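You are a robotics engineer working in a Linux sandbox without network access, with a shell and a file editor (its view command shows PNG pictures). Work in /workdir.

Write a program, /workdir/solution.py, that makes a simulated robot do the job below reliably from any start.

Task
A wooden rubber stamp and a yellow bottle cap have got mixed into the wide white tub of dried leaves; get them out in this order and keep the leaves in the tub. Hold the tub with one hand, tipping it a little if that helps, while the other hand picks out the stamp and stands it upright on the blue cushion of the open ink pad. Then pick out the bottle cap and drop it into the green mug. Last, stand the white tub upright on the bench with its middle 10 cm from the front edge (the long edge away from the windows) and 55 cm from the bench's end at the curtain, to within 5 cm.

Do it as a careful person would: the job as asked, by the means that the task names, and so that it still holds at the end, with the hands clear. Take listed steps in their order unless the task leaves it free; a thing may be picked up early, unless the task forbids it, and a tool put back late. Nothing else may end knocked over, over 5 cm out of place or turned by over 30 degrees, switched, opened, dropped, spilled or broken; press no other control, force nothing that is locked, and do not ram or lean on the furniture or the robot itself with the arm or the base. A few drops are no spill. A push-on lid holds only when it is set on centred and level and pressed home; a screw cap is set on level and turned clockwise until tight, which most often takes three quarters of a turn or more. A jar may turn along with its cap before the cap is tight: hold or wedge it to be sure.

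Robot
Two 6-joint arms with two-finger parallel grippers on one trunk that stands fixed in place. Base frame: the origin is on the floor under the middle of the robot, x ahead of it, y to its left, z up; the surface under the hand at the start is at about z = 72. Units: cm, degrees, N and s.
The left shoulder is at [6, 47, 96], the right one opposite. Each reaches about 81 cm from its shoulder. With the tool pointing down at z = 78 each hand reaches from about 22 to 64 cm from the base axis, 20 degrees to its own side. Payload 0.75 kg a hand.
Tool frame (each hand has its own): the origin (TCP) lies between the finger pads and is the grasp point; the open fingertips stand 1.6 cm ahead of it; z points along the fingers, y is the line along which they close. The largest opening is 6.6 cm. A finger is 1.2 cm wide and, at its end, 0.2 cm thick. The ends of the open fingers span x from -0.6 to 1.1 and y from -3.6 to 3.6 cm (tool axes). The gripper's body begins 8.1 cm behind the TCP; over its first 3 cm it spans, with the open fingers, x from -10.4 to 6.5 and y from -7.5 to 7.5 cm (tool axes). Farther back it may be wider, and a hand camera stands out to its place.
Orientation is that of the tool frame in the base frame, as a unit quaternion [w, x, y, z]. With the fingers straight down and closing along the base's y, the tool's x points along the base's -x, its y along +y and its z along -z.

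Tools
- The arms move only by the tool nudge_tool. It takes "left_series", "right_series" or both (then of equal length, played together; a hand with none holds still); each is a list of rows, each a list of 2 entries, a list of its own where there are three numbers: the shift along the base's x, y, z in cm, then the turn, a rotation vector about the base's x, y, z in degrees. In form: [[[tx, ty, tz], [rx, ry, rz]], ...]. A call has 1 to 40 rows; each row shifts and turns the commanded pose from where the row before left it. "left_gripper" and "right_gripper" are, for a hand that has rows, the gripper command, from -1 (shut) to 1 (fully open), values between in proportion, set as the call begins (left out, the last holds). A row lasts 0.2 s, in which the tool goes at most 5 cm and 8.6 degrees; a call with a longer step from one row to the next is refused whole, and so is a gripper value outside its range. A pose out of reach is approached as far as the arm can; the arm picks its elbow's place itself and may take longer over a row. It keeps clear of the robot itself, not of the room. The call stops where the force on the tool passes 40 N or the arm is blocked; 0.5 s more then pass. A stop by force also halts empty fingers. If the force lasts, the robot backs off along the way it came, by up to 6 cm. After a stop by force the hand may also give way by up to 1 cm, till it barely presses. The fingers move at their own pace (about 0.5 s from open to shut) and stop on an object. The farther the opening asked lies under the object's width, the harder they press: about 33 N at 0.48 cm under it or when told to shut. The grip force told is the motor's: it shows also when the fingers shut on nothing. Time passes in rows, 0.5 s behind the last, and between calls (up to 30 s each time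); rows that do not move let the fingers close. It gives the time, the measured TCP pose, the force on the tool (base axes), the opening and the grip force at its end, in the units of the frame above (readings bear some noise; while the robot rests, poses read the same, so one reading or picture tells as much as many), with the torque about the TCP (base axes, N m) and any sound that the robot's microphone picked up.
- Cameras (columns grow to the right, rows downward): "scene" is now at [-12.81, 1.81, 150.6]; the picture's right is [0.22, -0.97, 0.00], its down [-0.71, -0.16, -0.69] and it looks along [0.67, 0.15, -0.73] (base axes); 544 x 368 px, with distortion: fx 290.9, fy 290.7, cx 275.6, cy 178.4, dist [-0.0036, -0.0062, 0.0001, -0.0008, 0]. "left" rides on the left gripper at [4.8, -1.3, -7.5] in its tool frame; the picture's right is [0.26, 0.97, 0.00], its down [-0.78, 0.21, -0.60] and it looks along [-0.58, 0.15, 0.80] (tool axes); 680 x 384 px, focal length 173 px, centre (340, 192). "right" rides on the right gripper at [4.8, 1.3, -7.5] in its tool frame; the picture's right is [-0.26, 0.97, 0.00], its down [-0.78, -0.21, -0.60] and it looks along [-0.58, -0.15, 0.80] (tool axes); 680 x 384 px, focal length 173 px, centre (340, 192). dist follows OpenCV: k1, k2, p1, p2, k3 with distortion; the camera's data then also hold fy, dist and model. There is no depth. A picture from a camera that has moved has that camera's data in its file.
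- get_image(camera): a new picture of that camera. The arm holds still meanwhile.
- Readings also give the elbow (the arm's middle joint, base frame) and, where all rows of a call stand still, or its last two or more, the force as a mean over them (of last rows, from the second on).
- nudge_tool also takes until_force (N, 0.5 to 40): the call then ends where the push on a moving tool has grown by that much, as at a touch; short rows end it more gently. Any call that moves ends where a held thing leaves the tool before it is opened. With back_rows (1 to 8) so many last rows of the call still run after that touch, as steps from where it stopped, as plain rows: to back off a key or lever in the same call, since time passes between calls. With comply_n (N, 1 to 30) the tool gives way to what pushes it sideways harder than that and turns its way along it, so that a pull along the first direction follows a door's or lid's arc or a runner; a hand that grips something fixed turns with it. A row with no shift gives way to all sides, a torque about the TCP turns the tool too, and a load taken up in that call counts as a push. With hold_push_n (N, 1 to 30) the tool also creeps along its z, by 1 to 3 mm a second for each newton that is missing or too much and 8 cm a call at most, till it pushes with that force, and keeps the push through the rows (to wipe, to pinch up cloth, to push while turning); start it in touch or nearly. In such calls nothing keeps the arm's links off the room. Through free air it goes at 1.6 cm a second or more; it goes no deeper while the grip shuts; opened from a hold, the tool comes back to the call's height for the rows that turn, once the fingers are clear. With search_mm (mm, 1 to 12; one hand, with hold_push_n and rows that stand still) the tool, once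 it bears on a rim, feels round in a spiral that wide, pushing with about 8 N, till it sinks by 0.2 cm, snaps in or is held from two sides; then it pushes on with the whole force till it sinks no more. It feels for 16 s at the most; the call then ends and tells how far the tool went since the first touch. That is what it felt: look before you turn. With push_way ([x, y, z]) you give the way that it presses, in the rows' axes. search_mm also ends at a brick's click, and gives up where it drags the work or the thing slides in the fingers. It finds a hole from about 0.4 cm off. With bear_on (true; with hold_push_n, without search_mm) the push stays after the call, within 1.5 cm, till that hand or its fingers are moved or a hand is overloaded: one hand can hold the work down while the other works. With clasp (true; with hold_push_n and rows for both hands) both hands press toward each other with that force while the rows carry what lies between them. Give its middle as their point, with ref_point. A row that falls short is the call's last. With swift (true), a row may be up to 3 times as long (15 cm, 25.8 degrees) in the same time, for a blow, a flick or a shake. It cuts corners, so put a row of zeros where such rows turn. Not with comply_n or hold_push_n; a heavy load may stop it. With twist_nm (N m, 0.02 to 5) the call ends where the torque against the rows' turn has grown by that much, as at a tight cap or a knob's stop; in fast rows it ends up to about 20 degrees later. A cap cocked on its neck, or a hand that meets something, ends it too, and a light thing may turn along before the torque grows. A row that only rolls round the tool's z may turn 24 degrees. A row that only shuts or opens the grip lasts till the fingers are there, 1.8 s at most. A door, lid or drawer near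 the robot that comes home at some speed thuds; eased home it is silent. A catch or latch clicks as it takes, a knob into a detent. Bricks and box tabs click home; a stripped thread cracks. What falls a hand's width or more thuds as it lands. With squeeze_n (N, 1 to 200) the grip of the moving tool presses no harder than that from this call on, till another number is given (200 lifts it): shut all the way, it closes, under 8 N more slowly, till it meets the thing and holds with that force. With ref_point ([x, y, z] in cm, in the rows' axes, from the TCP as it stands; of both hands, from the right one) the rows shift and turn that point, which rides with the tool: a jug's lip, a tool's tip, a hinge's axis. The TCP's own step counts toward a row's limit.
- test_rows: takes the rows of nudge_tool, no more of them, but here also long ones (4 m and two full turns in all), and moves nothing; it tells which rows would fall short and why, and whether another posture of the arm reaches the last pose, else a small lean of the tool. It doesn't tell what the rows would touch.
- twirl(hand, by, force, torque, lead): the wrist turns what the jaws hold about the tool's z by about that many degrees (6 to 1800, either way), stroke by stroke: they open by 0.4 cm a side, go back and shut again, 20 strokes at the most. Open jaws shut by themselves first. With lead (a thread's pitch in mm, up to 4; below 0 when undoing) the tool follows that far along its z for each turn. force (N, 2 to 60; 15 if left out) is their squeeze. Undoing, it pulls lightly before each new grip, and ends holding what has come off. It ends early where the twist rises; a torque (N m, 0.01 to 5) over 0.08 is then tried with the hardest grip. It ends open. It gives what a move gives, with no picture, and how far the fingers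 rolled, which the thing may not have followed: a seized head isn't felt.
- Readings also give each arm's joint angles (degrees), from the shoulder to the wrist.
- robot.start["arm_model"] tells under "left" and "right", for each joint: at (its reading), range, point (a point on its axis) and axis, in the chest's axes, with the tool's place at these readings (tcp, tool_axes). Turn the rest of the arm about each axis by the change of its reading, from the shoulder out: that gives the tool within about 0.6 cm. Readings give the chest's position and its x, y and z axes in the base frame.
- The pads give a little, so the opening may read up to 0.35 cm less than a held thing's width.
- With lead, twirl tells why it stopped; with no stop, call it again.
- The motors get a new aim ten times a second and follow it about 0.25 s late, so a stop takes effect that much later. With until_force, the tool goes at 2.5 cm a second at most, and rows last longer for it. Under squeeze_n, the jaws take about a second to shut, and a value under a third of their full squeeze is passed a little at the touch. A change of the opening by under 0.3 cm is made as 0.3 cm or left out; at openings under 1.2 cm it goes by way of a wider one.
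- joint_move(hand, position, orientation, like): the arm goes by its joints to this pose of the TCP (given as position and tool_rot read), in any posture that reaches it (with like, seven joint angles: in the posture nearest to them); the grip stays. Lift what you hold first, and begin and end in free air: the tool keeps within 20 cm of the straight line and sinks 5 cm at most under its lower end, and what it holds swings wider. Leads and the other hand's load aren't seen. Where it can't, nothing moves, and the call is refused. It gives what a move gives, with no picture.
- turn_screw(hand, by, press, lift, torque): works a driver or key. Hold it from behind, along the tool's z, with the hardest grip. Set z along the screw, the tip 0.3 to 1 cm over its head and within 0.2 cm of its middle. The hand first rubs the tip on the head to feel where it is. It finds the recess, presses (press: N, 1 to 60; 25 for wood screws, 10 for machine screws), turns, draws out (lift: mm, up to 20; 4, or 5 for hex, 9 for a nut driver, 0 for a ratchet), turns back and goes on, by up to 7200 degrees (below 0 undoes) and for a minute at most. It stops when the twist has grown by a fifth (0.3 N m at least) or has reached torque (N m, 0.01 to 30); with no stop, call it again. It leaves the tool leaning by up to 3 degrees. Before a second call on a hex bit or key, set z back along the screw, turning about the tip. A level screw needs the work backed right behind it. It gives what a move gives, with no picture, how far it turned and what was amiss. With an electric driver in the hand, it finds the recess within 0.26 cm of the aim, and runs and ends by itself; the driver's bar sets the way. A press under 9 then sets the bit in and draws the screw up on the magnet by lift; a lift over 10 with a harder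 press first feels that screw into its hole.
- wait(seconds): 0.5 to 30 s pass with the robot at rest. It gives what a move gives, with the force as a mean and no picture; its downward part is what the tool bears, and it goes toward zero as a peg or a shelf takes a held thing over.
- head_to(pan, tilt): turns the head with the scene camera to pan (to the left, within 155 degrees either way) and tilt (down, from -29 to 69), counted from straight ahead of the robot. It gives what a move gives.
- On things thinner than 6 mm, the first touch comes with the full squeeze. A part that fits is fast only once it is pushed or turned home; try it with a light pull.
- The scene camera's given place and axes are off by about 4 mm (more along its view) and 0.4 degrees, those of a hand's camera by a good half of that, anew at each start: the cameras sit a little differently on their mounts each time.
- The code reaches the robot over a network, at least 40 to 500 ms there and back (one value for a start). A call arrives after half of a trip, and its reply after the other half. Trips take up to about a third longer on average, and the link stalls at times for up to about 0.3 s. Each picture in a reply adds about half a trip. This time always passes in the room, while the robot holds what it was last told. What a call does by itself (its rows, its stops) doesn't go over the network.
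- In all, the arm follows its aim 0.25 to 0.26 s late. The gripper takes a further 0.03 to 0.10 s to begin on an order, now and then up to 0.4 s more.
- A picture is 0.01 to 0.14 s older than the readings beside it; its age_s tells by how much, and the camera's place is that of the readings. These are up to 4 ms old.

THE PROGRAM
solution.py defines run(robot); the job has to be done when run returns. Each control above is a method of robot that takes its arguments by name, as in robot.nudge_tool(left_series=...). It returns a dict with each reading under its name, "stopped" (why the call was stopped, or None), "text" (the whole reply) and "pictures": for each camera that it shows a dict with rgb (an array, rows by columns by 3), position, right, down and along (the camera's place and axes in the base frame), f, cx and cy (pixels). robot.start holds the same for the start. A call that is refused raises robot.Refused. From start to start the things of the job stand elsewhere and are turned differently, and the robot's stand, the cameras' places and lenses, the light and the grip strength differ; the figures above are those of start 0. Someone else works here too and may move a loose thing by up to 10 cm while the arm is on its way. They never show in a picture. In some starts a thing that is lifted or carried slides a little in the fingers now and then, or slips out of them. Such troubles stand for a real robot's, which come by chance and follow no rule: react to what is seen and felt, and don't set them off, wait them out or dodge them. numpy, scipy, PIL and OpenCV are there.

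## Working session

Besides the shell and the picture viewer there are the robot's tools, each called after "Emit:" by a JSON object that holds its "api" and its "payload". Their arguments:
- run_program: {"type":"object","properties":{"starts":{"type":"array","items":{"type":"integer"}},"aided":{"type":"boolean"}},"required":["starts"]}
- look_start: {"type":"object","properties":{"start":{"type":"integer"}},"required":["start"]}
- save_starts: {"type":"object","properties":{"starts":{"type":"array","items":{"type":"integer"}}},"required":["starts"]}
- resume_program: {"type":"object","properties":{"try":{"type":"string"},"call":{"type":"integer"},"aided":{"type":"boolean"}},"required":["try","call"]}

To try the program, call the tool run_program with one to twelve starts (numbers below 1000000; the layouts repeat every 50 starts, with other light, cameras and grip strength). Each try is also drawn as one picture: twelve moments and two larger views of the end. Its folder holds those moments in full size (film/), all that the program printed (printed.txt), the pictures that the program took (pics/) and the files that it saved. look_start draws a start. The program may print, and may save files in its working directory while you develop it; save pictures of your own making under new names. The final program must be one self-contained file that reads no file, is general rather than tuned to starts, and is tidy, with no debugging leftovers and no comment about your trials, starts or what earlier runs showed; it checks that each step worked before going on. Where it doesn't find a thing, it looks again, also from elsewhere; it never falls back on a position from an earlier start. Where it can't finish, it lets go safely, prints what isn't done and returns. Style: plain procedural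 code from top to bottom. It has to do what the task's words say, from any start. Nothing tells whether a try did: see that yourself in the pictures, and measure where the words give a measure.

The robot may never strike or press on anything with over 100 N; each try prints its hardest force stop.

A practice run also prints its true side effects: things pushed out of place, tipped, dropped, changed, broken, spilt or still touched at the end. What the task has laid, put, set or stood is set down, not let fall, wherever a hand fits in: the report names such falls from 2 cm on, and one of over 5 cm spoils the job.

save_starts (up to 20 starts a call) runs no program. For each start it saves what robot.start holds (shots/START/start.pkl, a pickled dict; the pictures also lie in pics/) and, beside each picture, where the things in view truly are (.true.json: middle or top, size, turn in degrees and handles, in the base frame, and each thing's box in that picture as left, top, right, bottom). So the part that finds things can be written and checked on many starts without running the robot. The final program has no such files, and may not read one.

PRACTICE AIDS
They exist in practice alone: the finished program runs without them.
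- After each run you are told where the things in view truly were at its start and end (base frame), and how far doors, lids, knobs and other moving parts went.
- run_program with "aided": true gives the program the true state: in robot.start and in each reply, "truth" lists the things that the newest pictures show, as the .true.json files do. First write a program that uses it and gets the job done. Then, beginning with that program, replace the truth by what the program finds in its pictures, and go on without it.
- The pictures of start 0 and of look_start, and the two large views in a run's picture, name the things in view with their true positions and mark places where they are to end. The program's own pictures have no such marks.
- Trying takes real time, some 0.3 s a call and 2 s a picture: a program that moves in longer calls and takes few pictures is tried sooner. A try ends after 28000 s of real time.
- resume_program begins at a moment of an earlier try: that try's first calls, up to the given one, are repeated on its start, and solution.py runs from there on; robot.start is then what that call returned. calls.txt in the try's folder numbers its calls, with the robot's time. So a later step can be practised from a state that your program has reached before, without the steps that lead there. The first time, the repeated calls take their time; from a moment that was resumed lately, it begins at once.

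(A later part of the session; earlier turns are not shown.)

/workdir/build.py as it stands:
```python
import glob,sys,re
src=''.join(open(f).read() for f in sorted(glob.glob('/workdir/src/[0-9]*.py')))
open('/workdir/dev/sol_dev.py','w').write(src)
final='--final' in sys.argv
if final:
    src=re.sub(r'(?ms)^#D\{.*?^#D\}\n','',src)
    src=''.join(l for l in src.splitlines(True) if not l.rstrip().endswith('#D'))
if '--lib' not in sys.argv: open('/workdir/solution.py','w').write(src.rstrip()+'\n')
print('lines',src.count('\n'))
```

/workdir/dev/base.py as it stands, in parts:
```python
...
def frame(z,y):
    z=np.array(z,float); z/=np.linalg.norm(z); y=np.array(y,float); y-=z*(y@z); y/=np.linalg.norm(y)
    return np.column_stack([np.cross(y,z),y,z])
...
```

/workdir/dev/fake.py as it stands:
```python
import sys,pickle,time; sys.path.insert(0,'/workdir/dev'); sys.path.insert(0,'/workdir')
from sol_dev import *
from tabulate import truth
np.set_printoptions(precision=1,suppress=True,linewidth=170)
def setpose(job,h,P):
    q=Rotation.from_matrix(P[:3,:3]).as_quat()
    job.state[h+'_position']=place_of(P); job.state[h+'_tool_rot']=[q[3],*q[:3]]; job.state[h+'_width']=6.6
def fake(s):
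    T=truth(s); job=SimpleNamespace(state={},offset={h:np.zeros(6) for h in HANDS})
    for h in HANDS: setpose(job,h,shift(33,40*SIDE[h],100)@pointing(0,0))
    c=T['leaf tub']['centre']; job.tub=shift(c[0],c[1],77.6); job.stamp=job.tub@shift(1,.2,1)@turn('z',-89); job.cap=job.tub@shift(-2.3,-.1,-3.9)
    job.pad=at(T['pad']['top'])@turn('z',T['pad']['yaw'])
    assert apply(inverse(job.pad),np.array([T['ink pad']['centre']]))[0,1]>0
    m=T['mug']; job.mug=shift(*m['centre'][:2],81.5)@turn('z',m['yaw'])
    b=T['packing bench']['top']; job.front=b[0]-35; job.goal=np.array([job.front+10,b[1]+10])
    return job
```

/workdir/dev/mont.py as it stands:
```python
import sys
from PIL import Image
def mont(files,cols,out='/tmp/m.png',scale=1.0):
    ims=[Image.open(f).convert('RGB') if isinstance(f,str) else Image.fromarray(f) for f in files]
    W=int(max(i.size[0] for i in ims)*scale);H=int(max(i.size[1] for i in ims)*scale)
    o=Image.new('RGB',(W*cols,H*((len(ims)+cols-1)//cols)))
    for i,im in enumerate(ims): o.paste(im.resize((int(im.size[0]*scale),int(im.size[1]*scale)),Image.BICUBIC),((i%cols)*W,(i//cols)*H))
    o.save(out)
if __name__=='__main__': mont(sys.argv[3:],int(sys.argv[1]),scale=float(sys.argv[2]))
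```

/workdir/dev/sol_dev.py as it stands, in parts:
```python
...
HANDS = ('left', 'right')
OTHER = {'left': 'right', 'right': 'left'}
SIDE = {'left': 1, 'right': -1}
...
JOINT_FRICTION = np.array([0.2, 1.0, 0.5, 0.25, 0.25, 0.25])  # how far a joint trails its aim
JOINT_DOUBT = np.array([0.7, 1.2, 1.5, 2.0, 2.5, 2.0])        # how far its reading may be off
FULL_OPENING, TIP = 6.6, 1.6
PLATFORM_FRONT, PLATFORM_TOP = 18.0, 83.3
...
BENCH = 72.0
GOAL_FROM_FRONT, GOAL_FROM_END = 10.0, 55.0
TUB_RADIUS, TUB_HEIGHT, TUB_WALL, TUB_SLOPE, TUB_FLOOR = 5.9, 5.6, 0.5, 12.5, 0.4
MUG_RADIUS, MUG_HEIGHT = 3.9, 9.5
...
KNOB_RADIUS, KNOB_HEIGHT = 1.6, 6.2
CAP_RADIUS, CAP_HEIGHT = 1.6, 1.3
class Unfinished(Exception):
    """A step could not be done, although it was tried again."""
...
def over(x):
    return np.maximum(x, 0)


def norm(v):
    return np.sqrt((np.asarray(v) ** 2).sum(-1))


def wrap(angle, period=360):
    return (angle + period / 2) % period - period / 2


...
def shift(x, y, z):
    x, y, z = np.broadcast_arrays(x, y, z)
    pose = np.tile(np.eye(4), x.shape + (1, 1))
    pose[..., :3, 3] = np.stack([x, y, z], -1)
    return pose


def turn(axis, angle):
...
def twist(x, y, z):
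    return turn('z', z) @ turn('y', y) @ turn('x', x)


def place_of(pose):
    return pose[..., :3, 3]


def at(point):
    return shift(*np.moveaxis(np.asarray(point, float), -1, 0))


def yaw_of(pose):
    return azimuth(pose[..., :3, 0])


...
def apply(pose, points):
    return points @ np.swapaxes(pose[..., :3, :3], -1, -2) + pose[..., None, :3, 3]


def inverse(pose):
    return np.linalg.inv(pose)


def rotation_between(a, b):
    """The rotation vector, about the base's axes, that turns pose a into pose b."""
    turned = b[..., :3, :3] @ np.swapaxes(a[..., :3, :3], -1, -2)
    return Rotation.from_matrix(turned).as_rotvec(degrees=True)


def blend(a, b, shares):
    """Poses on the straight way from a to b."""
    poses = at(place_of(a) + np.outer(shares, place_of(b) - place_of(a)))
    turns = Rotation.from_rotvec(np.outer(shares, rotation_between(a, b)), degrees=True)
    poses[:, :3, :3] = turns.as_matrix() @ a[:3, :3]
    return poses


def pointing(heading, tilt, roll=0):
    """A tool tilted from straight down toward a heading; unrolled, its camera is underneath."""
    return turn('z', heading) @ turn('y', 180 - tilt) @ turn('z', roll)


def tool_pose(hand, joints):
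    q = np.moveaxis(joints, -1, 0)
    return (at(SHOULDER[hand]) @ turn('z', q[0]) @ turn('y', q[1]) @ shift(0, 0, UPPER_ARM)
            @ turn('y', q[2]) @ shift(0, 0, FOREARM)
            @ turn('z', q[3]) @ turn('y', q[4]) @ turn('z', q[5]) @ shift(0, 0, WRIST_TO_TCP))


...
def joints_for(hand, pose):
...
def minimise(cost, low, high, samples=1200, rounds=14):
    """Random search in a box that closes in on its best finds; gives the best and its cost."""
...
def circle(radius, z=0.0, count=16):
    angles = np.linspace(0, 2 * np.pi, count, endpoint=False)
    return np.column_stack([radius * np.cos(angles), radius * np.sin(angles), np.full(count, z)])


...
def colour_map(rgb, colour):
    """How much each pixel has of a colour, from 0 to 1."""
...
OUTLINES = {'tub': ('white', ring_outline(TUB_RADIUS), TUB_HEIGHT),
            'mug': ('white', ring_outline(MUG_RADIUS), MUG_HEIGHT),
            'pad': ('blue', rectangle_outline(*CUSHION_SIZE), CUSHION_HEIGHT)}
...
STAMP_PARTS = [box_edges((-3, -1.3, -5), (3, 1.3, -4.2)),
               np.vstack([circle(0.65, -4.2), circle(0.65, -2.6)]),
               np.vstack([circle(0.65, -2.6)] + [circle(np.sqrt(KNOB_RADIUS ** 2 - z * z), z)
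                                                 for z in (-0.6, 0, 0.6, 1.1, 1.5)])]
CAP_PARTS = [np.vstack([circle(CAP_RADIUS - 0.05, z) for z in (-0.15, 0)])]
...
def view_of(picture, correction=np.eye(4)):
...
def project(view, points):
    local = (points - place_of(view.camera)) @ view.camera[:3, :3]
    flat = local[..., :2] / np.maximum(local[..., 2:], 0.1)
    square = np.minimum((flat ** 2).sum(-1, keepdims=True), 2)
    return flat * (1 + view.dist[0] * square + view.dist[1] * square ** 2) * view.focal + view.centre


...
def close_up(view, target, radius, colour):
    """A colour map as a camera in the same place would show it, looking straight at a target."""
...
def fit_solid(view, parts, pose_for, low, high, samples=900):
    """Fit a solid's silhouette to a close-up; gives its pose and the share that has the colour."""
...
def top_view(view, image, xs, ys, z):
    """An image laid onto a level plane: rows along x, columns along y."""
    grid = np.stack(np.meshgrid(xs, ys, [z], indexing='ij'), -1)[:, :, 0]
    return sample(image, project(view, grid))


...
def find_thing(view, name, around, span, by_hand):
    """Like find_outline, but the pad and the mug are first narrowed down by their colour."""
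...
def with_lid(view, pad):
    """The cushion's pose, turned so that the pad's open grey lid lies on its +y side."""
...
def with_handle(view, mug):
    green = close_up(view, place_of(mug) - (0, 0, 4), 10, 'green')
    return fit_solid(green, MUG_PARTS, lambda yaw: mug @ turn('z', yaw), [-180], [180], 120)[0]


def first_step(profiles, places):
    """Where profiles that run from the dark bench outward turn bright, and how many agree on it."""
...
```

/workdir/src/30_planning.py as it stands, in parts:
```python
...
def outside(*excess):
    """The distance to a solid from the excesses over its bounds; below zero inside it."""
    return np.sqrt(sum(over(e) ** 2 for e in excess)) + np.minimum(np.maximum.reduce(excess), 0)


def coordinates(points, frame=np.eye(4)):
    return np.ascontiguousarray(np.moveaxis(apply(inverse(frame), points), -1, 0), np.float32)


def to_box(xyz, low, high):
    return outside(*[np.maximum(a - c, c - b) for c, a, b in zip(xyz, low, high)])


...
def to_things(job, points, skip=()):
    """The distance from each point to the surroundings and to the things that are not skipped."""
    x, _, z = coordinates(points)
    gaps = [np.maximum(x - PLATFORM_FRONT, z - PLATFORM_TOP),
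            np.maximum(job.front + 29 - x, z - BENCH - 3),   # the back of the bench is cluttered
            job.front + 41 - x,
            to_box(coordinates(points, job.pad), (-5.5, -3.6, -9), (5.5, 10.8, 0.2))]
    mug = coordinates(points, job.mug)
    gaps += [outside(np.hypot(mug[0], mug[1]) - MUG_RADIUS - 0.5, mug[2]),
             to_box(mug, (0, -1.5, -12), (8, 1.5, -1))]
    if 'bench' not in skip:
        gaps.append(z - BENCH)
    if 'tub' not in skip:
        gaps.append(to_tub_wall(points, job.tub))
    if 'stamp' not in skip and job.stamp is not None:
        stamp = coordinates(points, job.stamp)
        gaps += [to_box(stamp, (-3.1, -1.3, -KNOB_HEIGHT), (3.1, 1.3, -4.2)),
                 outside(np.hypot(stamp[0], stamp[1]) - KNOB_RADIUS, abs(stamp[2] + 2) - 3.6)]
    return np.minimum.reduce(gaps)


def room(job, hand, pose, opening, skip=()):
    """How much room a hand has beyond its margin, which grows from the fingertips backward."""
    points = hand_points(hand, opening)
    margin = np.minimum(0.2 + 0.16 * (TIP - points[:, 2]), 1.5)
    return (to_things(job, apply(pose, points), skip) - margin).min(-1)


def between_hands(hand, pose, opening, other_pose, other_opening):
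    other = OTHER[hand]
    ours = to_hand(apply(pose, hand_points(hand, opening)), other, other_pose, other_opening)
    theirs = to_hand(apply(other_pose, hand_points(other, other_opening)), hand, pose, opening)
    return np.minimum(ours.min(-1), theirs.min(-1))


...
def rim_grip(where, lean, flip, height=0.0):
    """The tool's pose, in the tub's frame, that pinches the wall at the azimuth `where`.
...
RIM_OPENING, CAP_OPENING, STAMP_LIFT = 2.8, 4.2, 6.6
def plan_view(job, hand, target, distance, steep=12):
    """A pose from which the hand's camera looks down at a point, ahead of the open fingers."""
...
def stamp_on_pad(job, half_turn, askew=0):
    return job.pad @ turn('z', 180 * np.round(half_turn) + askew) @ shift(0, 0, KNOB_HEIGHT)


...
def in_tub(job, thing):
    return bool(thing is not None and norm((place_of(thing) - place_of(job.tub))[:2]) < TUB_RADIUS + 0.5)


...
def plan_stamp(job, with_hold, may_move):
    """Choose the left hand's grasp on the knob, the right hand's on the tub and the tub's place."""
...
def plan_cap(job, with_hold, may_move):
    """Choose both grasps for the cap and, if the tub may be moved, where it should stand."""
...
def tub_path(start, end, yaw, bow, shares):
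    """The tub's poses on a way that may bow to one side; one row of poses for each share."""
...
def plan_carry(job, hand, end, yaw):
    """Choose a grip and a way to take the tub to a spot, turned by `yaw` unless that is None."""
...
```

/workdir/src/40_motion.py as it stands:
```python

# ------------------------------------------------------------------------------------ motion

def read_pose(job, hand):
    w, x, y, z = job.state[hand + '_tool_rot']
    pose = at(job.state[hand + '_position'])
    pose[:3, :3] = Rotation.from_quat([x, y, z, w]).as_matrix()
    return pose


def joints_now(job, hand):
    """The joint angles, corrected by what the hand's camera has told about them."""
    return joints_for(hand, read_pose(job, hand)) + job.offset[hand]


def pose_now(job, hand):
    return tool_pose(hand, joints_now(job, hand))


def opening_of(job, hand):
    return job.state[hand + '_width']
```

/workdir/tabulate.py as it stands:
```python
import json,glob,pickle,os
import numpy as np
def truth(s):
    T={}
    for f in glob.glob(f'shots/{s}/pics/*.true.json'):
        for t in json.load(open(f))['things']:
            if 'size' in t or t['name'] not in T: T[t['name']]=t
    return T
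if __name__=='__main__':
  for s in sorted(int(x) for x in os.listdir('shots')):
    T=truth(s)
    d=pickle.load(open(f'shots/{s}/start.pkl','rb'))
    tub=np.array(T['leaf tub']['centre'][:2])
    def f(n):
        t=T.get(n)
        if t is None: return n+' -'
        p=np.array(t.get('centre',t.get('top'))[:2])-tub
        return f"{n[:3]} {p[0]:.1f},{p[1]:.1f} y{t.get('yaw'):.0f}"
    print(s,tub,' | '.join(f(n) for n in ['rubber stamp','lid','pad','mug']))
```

```bash
cd /workdir && cat >> src/40_motion.py <<'E'

def play(job, hand, path):
    """Follow a path of joint angles, leading each joint by its friction; False if it was stopped."""
    last, lag = joints_now(job, hand), job.lag[hand]
    aims, lags = [last + JOINT_FRICTION * lag], [lag]
    for joints in path:
        lags.append(np.clip(lags[-1] + (joints - last) / 0.1, -1, 1))
        aims.append(joints + JOINT_FRICTION * lags[-1])
        last = joints
    poses = tool_pose(hand, np.array(aims) - job.offset[hand])
    rows = []
    for step, turned in zip(np.diff(place_of(poses), axis=0), rotation_between(poses[:-1], poses[1:])):
        count = int(max(norm(step) / 4.5, norm(turned) / 8)) + 1
        rows += [[(step / count).tolist(), (turned / count).tolist()]] * count
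    for k in range(0, len(rows), 40):
        job.state = job.robot.nudge_tool(**{hand + '_series': rows[k:k + 40]})
        if job.state['stopped']:
            note(job, 'STOPPED', hand, job.state['stopped'], job.state[hand + '_force'])  #D
            job.lag[hand] = np.zeros(6)
            return False
    job.lag[hand] = np.clip(lags[-1] + (last - joints_now(job, hand)) / JOINT_FRICTION, -1, 1)
    job.moves.append((hand, np.array(aims[0]), np.array(aims[-1]), last, joints_now(job, hand), lag, lags[-1]))  #D
    return True


def paced(poses, pace):
    """Shares of a way, one for each row, that start and end gently; `pace` is in cm a row."""
    length = max(norm(np.diff(place_of(poses), axis=0)).sum(),
                 norm(rotation_between(poses[:-1], poses[1:])).sum() / 2.5)
    even = np.linspace(0, 1, int(1.3 * length / pace) + 3)[1:]
    return even - 0.1 * np.sin(2 * np.pi * even)


def move(job, hand, target, pace=2.0, tolerance=0.25, corrections=2):
    """Go straight to a pose and correct what is left over; False if the arm was stopped."""
    for attempt in range(corrections + 1):
        start = pose_now(job, hand)
        miss = max(norm(place_of(target) - place_of(start)), norm(rotation_between(start, target)) / 5)
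        if miss < tolerance:
            break
        shares = paced(np.array([start, target]), pace)
        if not play(job, hand, joints_for(hand, blend(start, target, shares))):
            return False
        note(job, '   move', hand, attempt, 'left', place_of(pose_now(job, hand)) - place_of(target), rotation_between(target, pose_now(job, hand)), level=2)  #D
    return True


def travel(job, hand, target):
    """Go to a pose by the joints, bending the way round whatever lies on it."""
    start, end, other = joints_now(job, hand), joints_for(hand, target), OTHER[hand]
    opening, shares = opening_of(job, hand), np.linspace(0, 1, 19)

    def path_for(bend, shares):
        return start + shares[:, None] * (end - start) + np.sin(np.pi * shares)[:, None] * bend

    def spare(poses):
        gap = between_hands(hand, poses, opening, pose_now(job, other), opening_of(job, other))
        return np.minimum(room(job, hand, poses, opening), gap - 1)

    ends = spare(tool_pose(hand, np.array([start, end])))
    wanted = np.minimum(2, np.minimum(ends[0] + 6 * shares, ends[1] + 6 * (1 - shares)))

    def cost(*bend):
        bend = np.stack(bend, -1)
        path = path_for(bend[:, None], shares)
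        limits = over(20 - path[..., 4]) + over(path[..., 1] - 66) + over(abs(path[..., 5]) - 170)
        short = over(wanted - spare(tool_pose(hand, path)))
        return (short ** 2 + (limits / 10) ** 2).sum(1) + (norm(bend) / 50) ** 2

    bend = np.zeros(6)
    if cost(*bend[:, None])[0] > 0.15:
        widest = np.array([20, 30, 30, 40, 30, 50])
        bend, price = minimise(cost, -widest, widest, 240, 10)
        note(job, '   bend', hand, bend, price)  #D
    rows = paced(tool_pose(hand, path_for(bend, shares)), 3.0)
    return play(job, hand, path_for(bend, rows)) and move(job, hand, target, tolerance=0.8, corrections=1)


def set_fingers(job, hand, opening, squeeze=200):
    """Open or shut the fingers; gives the opening that they reach."""
    job.state = job.robot.nudge_tool(**{hand + '_series': [[[0, 0, 0], [0, 0, 0]]] * 2,
                                        hand + '_gripper': 2 * opening / FULL_OPENING - 1},
                                     squeeze_n=squeeze)
    note(job, '   fingers', hand, opening, '->', opening_of(job, hand), job.state[hand + '_grip_force'], job.state['stopped'])  #D
    return opening_of(job, hand)


def park(job, hand):
    """Take a hand out of the scene camera's view of the bench."""
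    target = shift(33, 40 * SIDE[hand], 100) @ pointing(-20 * SIDE[hand], 0)
    if norm(place_of(pose_now(job, hand)) - place_of(target)) > 4:
        travel(job, hand, target)

E
cat > src/50_looking.py <<'E'

# ----------------------------------------------------------------------------------- looking

def take_view(job, camera):
    picture = job.robot.get_image(camera=camera)['pictures'][camera]
    job.pictures.append(picture)  #D
    if camera == 'scene':
        return view_of(picture)
    return view_of(picture, pose_now(job, camera) @ inverse(read_pose(job, camera)))


def learn_offsets(job, hand, seen, expected, doubt):
    """Correct the joint readings by a level thing of known height that the hand's camera saw.

    This is a Kalman step; `doubt` tells how well the thing's place, height and tilt are known.
    Gives the change of the hand's pose.
    """
    joints, before = joints_now(job, hand), pose_now(job, hand)
    tried = tool_pose(hand, joints + np.vstack([np.zeros(6), np.eye(6)])) @ inverse(before) @ seen
    values = np.hstack([place_of(tried), np.degrees(tried[:, :2, 2])])
    slopes, error = (values[1:] - values[0]).T, np.r_[expected, 0, 0] - values[0]
    drift = 0.15 + 0.012 * abs(joints - job.learnt_at[hand]) * (JOINT_DOUBT / 2)
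    spread = job.spread[hand] + np.diag(drift ** 2)
    total = slopes @ spread @ slopes.T + np.diag(np.array(doubt)[[0, 0, 1, 2, 2]] ** 2)
    if error[:2] @ np.linalg.solve(total[:2, :2], error[:2]) > 12:   # the thing has been moved
        total[:2, :2] += 100 * np.eye(2)
    gain = spread @ slopes.T @ np.linalg.inv(total)
    job.offset[hand] = job.offset[hand] + gain @ error
    job.spread[hand], job.learnt_at[hand] = spread - gain @ slopes @ spread, joints
    note(job, '      learn', hand, 'err', error, 'offs', job.offset[hand])  #D
    return pose_now(job, hand) @ inverse(before)


def update(job, name, pose):
    """Note where a thing stands now, level and turned as before; gives how far it has moved."""
    old = getattr(job, name)
    step = (place_of(pose) - place_of(old)) * (1, 1, 0)
    new = at(step) @ old
    if name == 'pad':
        new = new @ turn('z', wrap(yaw_of(pose) - yaw_of(old), 180))
    for thing in ('stamp', 'cap'):
        if name == 'tub' and in_tub(job, getattr(job, thing)):
            setattr(job, thing, at(step) @ getattr(job, thing))
    setattr(job, name, new)
    return norm(step)


def see(job, hand, name):
    """Find the tub, the pad or the mug with a hand's camera; gives the view, or None."""
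    view, expected = take_view(job, hand), place_of(getattr(job, name))
    for span, enough in ((3, 0.4), (12, 0.55)):
        pose, share = find_thing(view, name, expected, span, by_hand=True)
        note(job, '   see', hand, name, 'pic', len(job.pictures) - 1, place_of(pose) - expected, 'share', share)  #D
        if share >= enough:
            doubt = {'tub': (0.25, 0.05, 0.3), 'pad': (0.8, 0.15, 1.5), 'mug': (0.8, 0.2, 1.5)}[name]
            change = learn_offsets(job, hand, pose, expected, doubt)
            view.camera, view.found = change @ view.camera, change @ pose
            view.moved = update(job, name, view.found)
            draw(job, view, [apply(view.found, OUTLINES[name][1][0])], name)  #D
            return view
    draw(job, view, [], 'no ' + name)  #D
    return None


def survey(job):
    """Look for the tub, the pad and the mug with the scene camera; gives the view."""
    view = take_view(job, 'scene')
    view.names = []
    for name in OUTLINES:
        old = getattr(job, name)
        around, span = (np.array([43, 0]), (19, 50)) if old is None else (place_of(old), 13)
        pose, share = find_thing(view, name, around, span, by_hand=False)
        note(job, 'survey', name, place_of(pose), 'share', share)  #D
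        if share < 0.65:
            continue
        view.names.append(name)
        pose = shift(*place_of(pose)[:2], BENCH + OUTLINES[name][2]) @ turn('z', yaw_of(pose))
        if old is not None and norm(place_of(pose) - place_of(old)) < 1.8:
            continue
        if name == 'pad':
            job.pad = with_lid(view, pose)
        elif name == 'mug':
            job.mug = with_handle(view, pose)
        elif old is None:
            job.tub = pose
        else:
            update(job, name, pose)
    draw(job, view, [apply(getattr(job, n), OUTLINES[n][1][0]) for n in view.names], 'survey')  #D
    return view


def find_things(job):
    """With both hands out of the way, look until the tub, the pad and the mug have been seen."""
    for hand in HANDS:
        park(job, hand)
    missing = set(OUTLINES)
    for pan in (0, 20, -20, 0):
        job.state = job.robot.head_to(pan=pan, tilt=52)
        view = survey(job)
        missing -= set(view.names)
        if not missing:
            return view
    raise Unfinished('not found: the ' + ' and the '.join(sorted(missing)))


def look_at(job, hand, name, distance):
    """Bring a hand's camera over the tub, the pad or the mug, and find it; gives the view."""
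    for attempt in range(4):
        target = place_of(getattr(job, name))
        travel(job, hand, plan_view(job, hand, target, distance + 3 * (attempt // 2)))
        view = see(job, hand, name)
        if view is not None and view.moved < 2.5:
            return view
        if view is None:
            park(job, hand)
            survey(job)
    raise Unfinished('the ' + name + ' was not found from close by')


def brightness(view):
    return cv2.GaussianBlur(view.rgb[..., 0].astype(np.float32), (0, 0), 0.7)


def find_goal(job, scene):
    """Measure the bench's end at the curtain and its front edge, where the floor shows beyond them."""
    x, y, _ = place_of(job.tub)
    end = front = None
    for attempt in range(3):
        if end is None:
            ys = np.arange(y + 30, y + 80, 0.25)
            profiles = top_view(scene, brightness(scene), np.arange(x - 22, x + 8, 0.5), ys, BENCH)
            end, votes = first_step(profiles, ys)
            note(job, 'end', end, votes)  #D
            if votes < 10:
                end = None
                job.state = job.robot.head_to(pan=15 * attempt + 15, tilt=52)
                scene = take_view(job, 'scene')
                job.state = job.robot.head_to(pan=0, tilt=52)
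        if front is None:
            middle = y + (8, 18, -2)[attempt]
            travel(job, 'left', shift(x - 12, middle, BENCH + 17) @ pointing(-30, 5))
            view, xs = take_view(job, 'left'), np.arange(x - 7, x - 40, -0.25)
            profiles = top_view(view, brightness(view), xs, np.arange(middle - 15, middle + 15, 0.5), BENCH)
            front, votes = first_step(profiles.T, xs)
            note(job, 'front', front, votes)  #D
            draw(job, view, [] if front is None else [np.array([[front, v, BENCH] for v in np.arange(middle - 15, middle + 15)])], 'front')  #D
            if votes < 12:
                front = None
        if end is not None and front is not None:
            job.front, job.goal = front, np.array([front + GOAL_FROM_FRONT, end - GOAL_FROM_END])
            return
    raise Unfinished('the edges of the bench were not found')


def stamp_in_tub(job, view):
    """The pose of the stamp that stands in the tub, or None."""
    tub, height = view.found, KNOB_HEIGHT + TUB_FLOOR - TUB_HEIGHT
    wood = close_up(view, place_of(tub) - (0, 0, 2), 8, 'wood')
    pose, share = fit_solid(wood, STAMP_PARTS, lambda x, y, yaw: tub @ shift(x, y, height) @ turn('z', yaw),
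                            (-3, -3, -90), (3, 3, 90))
    note(job, '   stamp in tub', place_of(inverse(tub) @ pose), yaw_of(pose), share)  #D
    draw(job, view, [apply(pose, part) for part in STAMP_PARTS], 'stamp', True)  #D
    return at(place_of(pose)) @ turn('z', yaw_of(pose)) if share > 0.7 else None


def cap_in_tub(job, view):
    """The pose of the cap that lies in the tub, or None."""
    tub, height = view.found, CAP_HEIGHT + TUB_FLOOR - TUB_HEIGHT
    yellow = close_up(view, place_of(tub) + (0, 0, height), 6, 'yellow')
    pose, share = fit_solid(yellow, CAP_PARTS, lambda x, y: tub @ shift(x, y, height), (-3, -3), (3, 3), 300)
    note(job, '   cap in tub', place_of(inverse(tub) @ pose), share)  #D
    draw(job, view, [apply(pose, part) for part in CAP_PARTS], 'cap', True)  #D
    return at(place_of(pose)) if share > 0.5 else None

E
cat > src/60_task.py <<'E'

# ----------------------------------------------------------------------------------- the tub

def take_hold(job, hand, grip):
    """Pinch the tub's wall; False if the tub is elsewhere than planned for, or was missed."""
    planned = place_of(job.tub)
    set_fingers(job, hand, RIM_OPENING)
    travel(job, hand, job.tub @ rim_grip(*grip, 7))
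    for height in (3, 0):
        if see(job, hand, 'tub') is None or norm(place_of(job.tub) - planned) > 2.5:
            return False
        if not move(job, hand, job.tub @ rim_grip(*grip, height), pace=1.2):
            break
    job.holder, job.grip = hand, grip
    if 0.15 < set_fingers(job, hand, 0) < 1.5:
        see(job, hand, 'tub')  #D
        return True
    let_go_of_tub(job)
    return False


def let_go_of_tub(job):
    hand, job.holder = job.holder, None
    if hand is not None:
        set_fingers(job, hand, RIM_OPENING)
        raised = pose_now(job, hand) @ inverse(rim_grip(*job.grip)) @ rim_grip(*job.grip, 6)
        move(job, hand, raised, corrections=0)
        park(job, hand)


def carry_tub(job, end, yaw=None):
    """Carry the tub just above the bench to a spot and set it down there."""
    plan = min((plan_carry(job, hand, end, yaw) for hand in HANDS), key=lambda plan: plan.price)
    note(job, 'carry', plan)  #D
    hand = plan.hand
    park(job, OTHER[hand])
    if not take_hold(job, hand, plan.grip):
        park(job, hand)
        return
    start, held = job.tub, rim_grip(*plan.grip)
    lift = shift(0, 0, 0.9)
    rough = tub_path(start, plan.end, plan.yaw, plan.bow, np.linspace(0, 1, 9)) @ held
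    tubs = tub_path(start, plan.end, plan.yaw, plan.bow, paced(rough, 1.5))
    if (move(job, hand, lift @ start @ held, pace=0.6, corrections=1)
            and play(job, hand, joints_for(hand, lift @ tubs @ held))):
        see_only(job, hand)  #D
        move(job, hand, tubs[-1] @ held, pace=0.5, corrections=1)
    now = pose_now(job, hand) @ inverse(held)
    moved = shift(*place_of(now)[:2], place_of(start)[2]) @ turn('z', yaw_of(now)) @ inverse(start)
    for name in [name for name in ('stamp', 'cap') if in_tub(job, getattr(job, name))] + ['tub']:
        setattr(job, name, moved @ getattr(job, name))
    let_go_of_tub(job)


# --------------------------------------------------------------------------------- the stamp

def stamp_in_hand(job, view, grasp):
    """Measure how the stamp hangs in the left hand; gives the tool's pose in the stamp's frame."""
    tool = pose_now(job, 'left')
    expected = tool @ inverse(grasp)
    wood = close_up(view, apply(expected, np.array([[0, 0, -3.0]]))[0], 7, 'wood')
    pose, share = fit_solid(wood, STAMP_PARTS, lambda x, y, z, a, b, c: expected @ shift(x, y, z) @ twist(a, b, c),
                            (-0.8, -0.8, -0.8, -20, -20, -20), (0.8, 0.8, 0.8, 20, 20, 20), 1500)
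    note(job, '   in hand', place_of(inverse(expected) @ pose), rotation_between(expected, pose), share)  #D
    draw(job, view, [apply(pose, part) for part in STAMP_PARTS], 'in hand', True)  #D
    return grasp


def put_stamp(job):
    for attempt in range(4):
        view = look_at(job, 'left', 'tub', 10)
        job.stamp = stamp_in_tub(job, view)
        if job.stamp is None:
            raise Unfinished('the stamp was not found')
        plan = plan_stamp(job, True, False)
        note(job, 'plan stamp', plan.price, plan.best)  #D
        if plan.price > 1.8 and attempt < 2:
            better = plan_stamp(job, True, True)
            note(job, 'plan stamp moved', better.price, better.best)  #D
            if better.price < plan.price - 0.7:
                carry_tub(job, place_of(better.tub)[:2], 0)
                survey(job)
                continue
        park(job, 'left')
        if not take_hold(job, 'right', plan.grip):
            park(job, 'right')
            survey(job)
            continue
        travel(job, 'left', job.stamp @ plan.grasp @ shift(0, 0, -6))
        see(job, 'left', 'tub')
        move(job, 'left', job.stamp @ plan.grasp @ shift(0, 0, -3))
        see(job, 'left', 'tub')
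        move(job, 'left', job.stamp @ plan.grasp, pace=1.0)
        set_fingers(job, 'left', 0)
        taken = pose_now(job, 'left')
        job.stamp = None
        move(job, 'left', shift(0, 0, STAMP_LIFT) @ taken, pace=1.2, corrections=1)
        stamp_in_hand(job, take_view(job, 'left'), plan.grasp)
        placed = stamp_on_pad(job, plan.half_turn, plan.askew) @ plan.grasp
        move(job, 'left', shift(0, 0, STAMP_LIFT - 1) @ placed, corrections=0)
        for height in (2, -0.2):
            view = see(job, 'left', 'pad')
            if view is not None:
                stamp_in_hand(job, view, plan.grasp)
            placed = stamp_on_pad(job, plan.half_turn, plan.askew) @ plan.grasp
            move(job, 'left', shift(0, 0, height) @ placed, pace=0.8, corrections=1)
        set_fingers(job, 'left', FULL_OPENING)
        job.stamp = placed @ inverse(plan.grasp)
        move(job, 'left', pose_now(job, 'left') @ shift(0, 0, -6), corrections=0)
        see(job, 'left', 'pad')
        let_go_of_tub(job)
        return


# ----------------------------------------------------------------------------------- the cap

def put_cap(job):
    for attempt in range(5):
        park(job, 'left')
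        survey(job)
        job.cap = cap_in_tub(job, look_at(job, 'right', 'tub', 10))
        if job.cap is None:
            raise Unfinished('the cap was not found')
        plan = plan_cap(job, True, False)
        note(job, 'plan cap', plan.price, plan.best)  #D
        if plan.price > 1.5 and attempt < 2:
            better = plan_cap(job, True, True)
            note(job, 'plan cap moved', better.price, better.best)  #D
            if better.price < plan.price - 0.5:
                carry_tub(job, place_of(better.tub)[:2], better.yaw)
                continue
        park(job, 'right')
        if not take_hold(job, 'left', plan.grip):
            continue
        set_fingers(job, 'right', CAP_OPENING)
        travel(job, 'right', job.cap @ plan.grasp @ shift(0, 0, -8))
        for back in (4, 0):
            view = see(job, 'right', 'tub')
            cap = None if view is None else cap_in_tub(job, view)
            if cap is not None:
                job.cap = cap
            move(job, 'right', job.cap @ plan.grasp @ shift(0, 0, -back), pace=1.0, corrections=1 if back == 0 else 2)
        note(job, 'gap', between_hands('right', pose_now(job, 'right'), CAP_OPENING, pose_now(job, 'left'), 0.9))  #D
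        see_only(job, 'right')  #D
        set_fingers(job, 'right', 0, 15)
        job.cap = None
        move(job, 'right', pose_now(job, 'right') @ shift(0, 0, -8), pace=1.5, corrections=0)
        see_only(job, 'right')  #D
        view = look_at(job, 'right', 'mug', 9)
        tool = pose_now(job, 'right')
        move(job, 'right', at(place_of(job.mug) + (0, 0, 2.2) - place_of(tool)) @ tool)
        see_only(job, 'right')  #D
        set_fingers(job, 'right', CAP_OPENING + 0.5)
        move(job, 'right', shift(0, 0, 4) @ pose_now(job, 'right'), corrections=0)
        set_fingers(job, 'right', FULL_OPENING)
        look_at(job, 'right', 'mug', 7)
        let_go_of_tub(job)
        park(job, 'right')
        return


def put_tub(job):
    for attempt in range(4):
        find_things(job)
        if norm(place_of(job.tub)[:2] - job.goal) < 2.5:
            return
        carry_tub(job, job.goal)


# ----------------------------------------------------------------------------------- the job

def run(robot):
    job = SimpleNamespace(robot=robot, state=robot.start, holder=None, grip=None,
                          tub=None, pad=None, mug=None, stamp=None, cap=None, front=None, goal=None,
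                          offset={hand: np.zeros(6) for hand in HANDS},
                          lag={hand: np.zeros(6) for hand in HANDS},
                          spread={hand: np.diag(JOINT_DOUBT ** 2) for hand in HANDS})
    job.learnt_at = {hand: joints_now(job, hand) for hand in HANDS}
    job.pictures, job.drawn, job.moves = [], [], []  #D
    try:
        scene = find_things(job)
        job.front = place_of(job.tub)[0] - 21
        look_at(job, 'left', 'tub', 10)
        find_goal(job, scene)
        put_stamp(job)
        put_cap(job)
        put_tub(job)
    except (Unfinished, robot.Refused) as trouble:
        print('Not done:', trouble)
    finally:  #D
        dump(job)  #D
E
cat > src/70_debug.py <<'E'
#D{
import pickle
def fmt(a):
    if isinstance(a, (np.ndarray, list, tuple)):
        return '[' + ' '.join(fmt(v) for v in a) + ']'
    if isinstance(a, (float, np.floating)):
        return '%.2f' % a if abs(a) < 10 else '%.1f' % a
    if isinstance(a, SimpleNamespace):
        return ' '.join(k + '=' + fmt(v) for k, v in vars(a).items())
    return str(a)
LINES = []
def note(job, *a, level=1):
    LINES.append('%5.1f ' % job.state['time_s'] + ' '.join(fmt(v) for v in a))
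def draw(job, view, sets, label, hull=False):
    again = job.drawn and job.drawn[-1][0] == len(job.pictures)
    im = job.drawn.pop()[1] if again else view.rgb.copy()
    for pts in sets:
        u = np.int32(np.clip(project(view, pts), -999, 1999) * 16)
        if hull:
            cv2.polylines(im, [cv2.convexHull(u)], True, (0, 255, 255), 1, cv2.LINE_AA, 4)
        else:
            for p in u: cv2.circle(im, (int(p[0]), int(p[1])), 12, (255, 0, 0), -1, cv2.LINE_AA, 4)
    cv2.putText(im, '%d %s' % (len(job.pictures) - 1, label), (4, 355 if again else 378 if len(im) > 370 else 364), 0, 0.7, (255, 255, 0), 2)
    job.drawn.append((len(job.pictures), im))
def see_only(job, cam):
    draw(job, take_view(job, cam), [], cam)
def dump(job):
    open('log.txt', 'w').write('\n'.join(LINES) + '\n')
    pickle.dump(dict(pictures=job.pictures, drawn=job.drawn, moves=job.moves), open('log.pkl', 'wb'))
    print('time', job.state['time_s'], 'pictures', len(job.pictures))
#D}
E
python - <<'E'
s=open('/workdir/src/30_planning.py').read()
s=s.replace('''    gaps = [np.maximum(x - PLATFORM_FRONT, z - PLATFORM_TOP),
            np.maximum(job.front + 29 - x, z - BENCH - 3),   # the back of the bench is cluttered
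            job.front + 41 - x,
            to_box(coordinates(points, job.pad), (-5.5, -3.6, -9), (5.5, 10.8, 0.2))]
    mug = coordinates(points, job.mug)
    gaps += [outside(np.hypot(mug[0], mug[1]) - MUG_RADIUS - 0.5, mug[2]),
             to_box(mug, (0, -1.5, -12), (8, 1.5, -1))]
    if 'bench' not in skip:
        gaps.append(z - BENCH)
    if 'tub' not in skip:
''','''    gaps = [np.maximum(x - PLATFORM_FRONT, z - PLATFORM_TOP)]
    if job.front is not None:   # the back half of the bench is cluttered, low at first, then high
        gaps += [np.maximum(job.front + 29 - x, z - BENCH - 3), job.front + 41 - x]
    if job.pad is not None:
        gaps.append(to_box(coordinates(points, job.pad), (-5.5, -3.6, -9), (5.5, 10.8, 0.2)))
    if job.mug is not None:
        mug = coordinates(points, job.mug)
        gaps += [outside(np.hypot(mug[0], mug[1]) - MUG_RADIUS - 0.5, mug[2]),
                 to_box(mug, (0, -1.5, -12), (8, 1.5, -1))]
    if 'bench' not in skip:
        gaps.append(z - BENCH)
    if 'tub' not in skip and job.tub is not None:
''')
open('/workdir/src/30_planning.py','w').write(s)
s=open('/workdir/src/60_task.py').read()
s=s.replace("        job.front = place_of(job.tub)[0] - 21\n","")
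open('/workdir/src/60_task.py','w').write(s)
E
python build.py; cat > dev/show.py <<'E'
import sys,pickle,glob; sys.path.insert(0,'/workdir/dev')
from mont import mont
d=sorted(glob.glob('/workdir/runs/'+sys.argv[1]+'*'))[-1]
D=pickle.load(open(d+'/log.pkl','rb'))['drawn']
want=eval(sys.argv[2]) if len(sys.argv)>2 else range(999)
mont([im for n,im in D if n-1 in want],int(sys.argv[3]) if len(sys.argv)>3 else 4,scale=float(sys.argv[4]) if len(sys.argv)>4 else .55)
E
cat > dev/t5.py <<'E'
from fake import *
bad=0
for s in range(40):
    d=pickle.load(open(f'shots/{s}/start.pkl','rb')); v=view_of(d['pictures']['scene']); J=fake(s); out=[]
    for n in OUTLINES:
        P,sh=find_thing(v,n,np.array([43,0]),(19,50),False); T=getattr(J,n)
        if n=='pad': P=with_lid(v,P)
        if n=='mug': P=with_handle(v,P)
        out.append('%s %.2f e%.1f%s'%(n,sh,norm(place_of(P)-place_of(T)),'' if n=='tub' else ' y%4.0f'%wrap(yaw_of(P)-yaw_of(T))))
    x,y,_=place_of(J.tub); ys=np.arange(y+30,y+80,.25)
    e,n=first_step(top_view(v,brightness(v),np.arange(x-22,x+8,.5),ys,72),ys)
    print(s,' | '.join(out),'end',None if e is None else round(e-J.goal[1]-55,1),n)
E
python dev/t5.py
```

```text
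lines 1190
0 tub 0.99 e0.9 | mug 1.00 e2.4 y-118 | pad 0.75 e0.9 y  -1 end 1.6 20
1 tub 0.99 e0.4 | mug 1.00 e2.0 y-141 | pad 0.50 e0.8 y  -0 end 1.6 20
2 tub 0.97 e0.8 | mug 1.00 e3.3 y-100 | pad 0.78 e0.1 y -10 end 0.6 11
3 tub 1.00 e0.1 | mug 1.00 e1.8 y-103 | pad 0.81 e0.2 y  -0 end 0.9 15
4 tub 1.00 e0.6 | mug 1.00 e1.3 y -64 | pad 0.50 e0.9 y  -0 end -0.1 19
5 tub 1.00 e0.6 | mug 0.99 e2.2 y-107 | pad 0.92 e0.3 y  -2 end 0.6 20
6 tub 1.00 e0.7 | mug 1.00 e1.1 y 148 | pad 0.88 e0.6 y  -4 end 1.1 19
7 tub 0.99 e0.6 | mug 0.96 e1.2 y  78 | pad 0.72 e0.5 y   2 end 1.4 23
8 tub 1.00 e0.9 | mug 0.88 e1.0 y  82 | pad 0.75 e1.2 y  -0 end 1.9 23
9 tub 0.97 e1.6 | mug 1.00 e2.1 y 135 | pad 0.99 e1.7 y  -1 end -1.1 25
10 tub 1.00 e0.3 | mug 1.00 e1.8 y  72 | pad 0.54 e0.4 y  -0 end 0.6 20
11 tub 1.00 e0.5 | mug 0.96 e1.7 y 176 | pad 0.75 e0.8 y   5 end 1.4 20
12 tub 1.00 e1.4 | mug 0.89 e0.9 y-173 | pad 0.75 e1.2 y  -0 end 0.9 21
13 tub 1.00 e1.1 | mug 1.00 e1.7 y -15 | pad 1.00 e8.8 y   1 end -0.4 19
14 tub 1.00 e1.9 | mug 1.00 e2.6 y-155 | pad 0.74 e1.1 y  -1 end 1.1 16
15 tub 1.00 e0.6 | mug 1.00 e2.5 y  68 | pad 0.96 e0.8 y  -3 end 1.9 13
16 tub 1.00 e0.5 | mug 1.00 e1.9 y 102 | pad 0.50 e1.5 y 180 end 1.4 21
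17 tub 1.00 e0.2 | mug 1.00 e1.9 y 180 | pad 0.75 e0.5 y  -1 end 1.4 13
18 tub 1.00 e0.9 | mug 1.00 e1.0 y  91 | pad 0.49 e1.5 y  -1 end 1.9 11
19 tub 0.96 e0.8 | mug 1.00 e2.4 y-168 | pad 0.81 e0.6 y   0 end 1.1 22Traceback (most recent call last):
  File "/workdir/dev/t5.py", line 4, in <module>
    d=pickle.load(open(f'shots/{s}/start.pkl','rb')); v=view_of(d['pictures']['scene']); J=fake(s); out=[]
                                                                                           ~~~~^^^
  File "/workdir/dev/fake.py", line 13, in fake
    assert apply(inverse(job.pad),np.array([T['ink pad']['centre']]))[0,1]>0
                                            ~^^^^^^^^^^^
KeyError: 'ink pad'
```

```bash
cd /workdir && python - <<'E'
s=open('dev/fake.py').read()
s=s.replace("    assert apply(inverse(job.pad),np.array([T['ink pad']['centre']]))[0,1]>0\n","")
s=s.replace("job.mug=shift(*m['centre'][:2],81.5)@turn('z',m['yaw'])","job.mug=shift(*m['centre'][:2],81.5)@turn('z',m['yaw'])@shift(-1.9,0,0)")
open('dev/fake.py','w').write(s)
E
cat > dev/t6.py <<'E'
from fake import *
from mont import mont
ims=[]
for s in (1,4,16,18,13,10):
    d=pickle.load(open(f'shots/{s}/start.pkl','rb')); v=view_of(d['pictures']['scene']); J=fake(s)
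    for n in ('pad','mug'):
        P,sh=find_thing(v,n,np.array([43,0]),(19,50),False)
        u=np.int32(project(v,place_of(P)))-26; Z=6
        for im in (v.rgb,np.uint8(255*np.clip(colour_map(v.rgb,'blue' if n=='pad' else 'green'),0,1))[...,None].repeat(3,2)):
            im=cv2.resize(im[u[1]:u[1]+52,u[0]:u[0]+52],None,fx=Z,fy=Z,interpolation=cv2.INTER_CUBIC)
            for p in project(v,apply(P,OUTLINES[n][1][0])): cv2.circle(im,tuple(np.int32((p-u+.5)*Z)),1,(255,0,0),-1)
            ims.append(im)
mont(ims[:16],4)
E
python dev/t6.py
```

```text
(no output)
```

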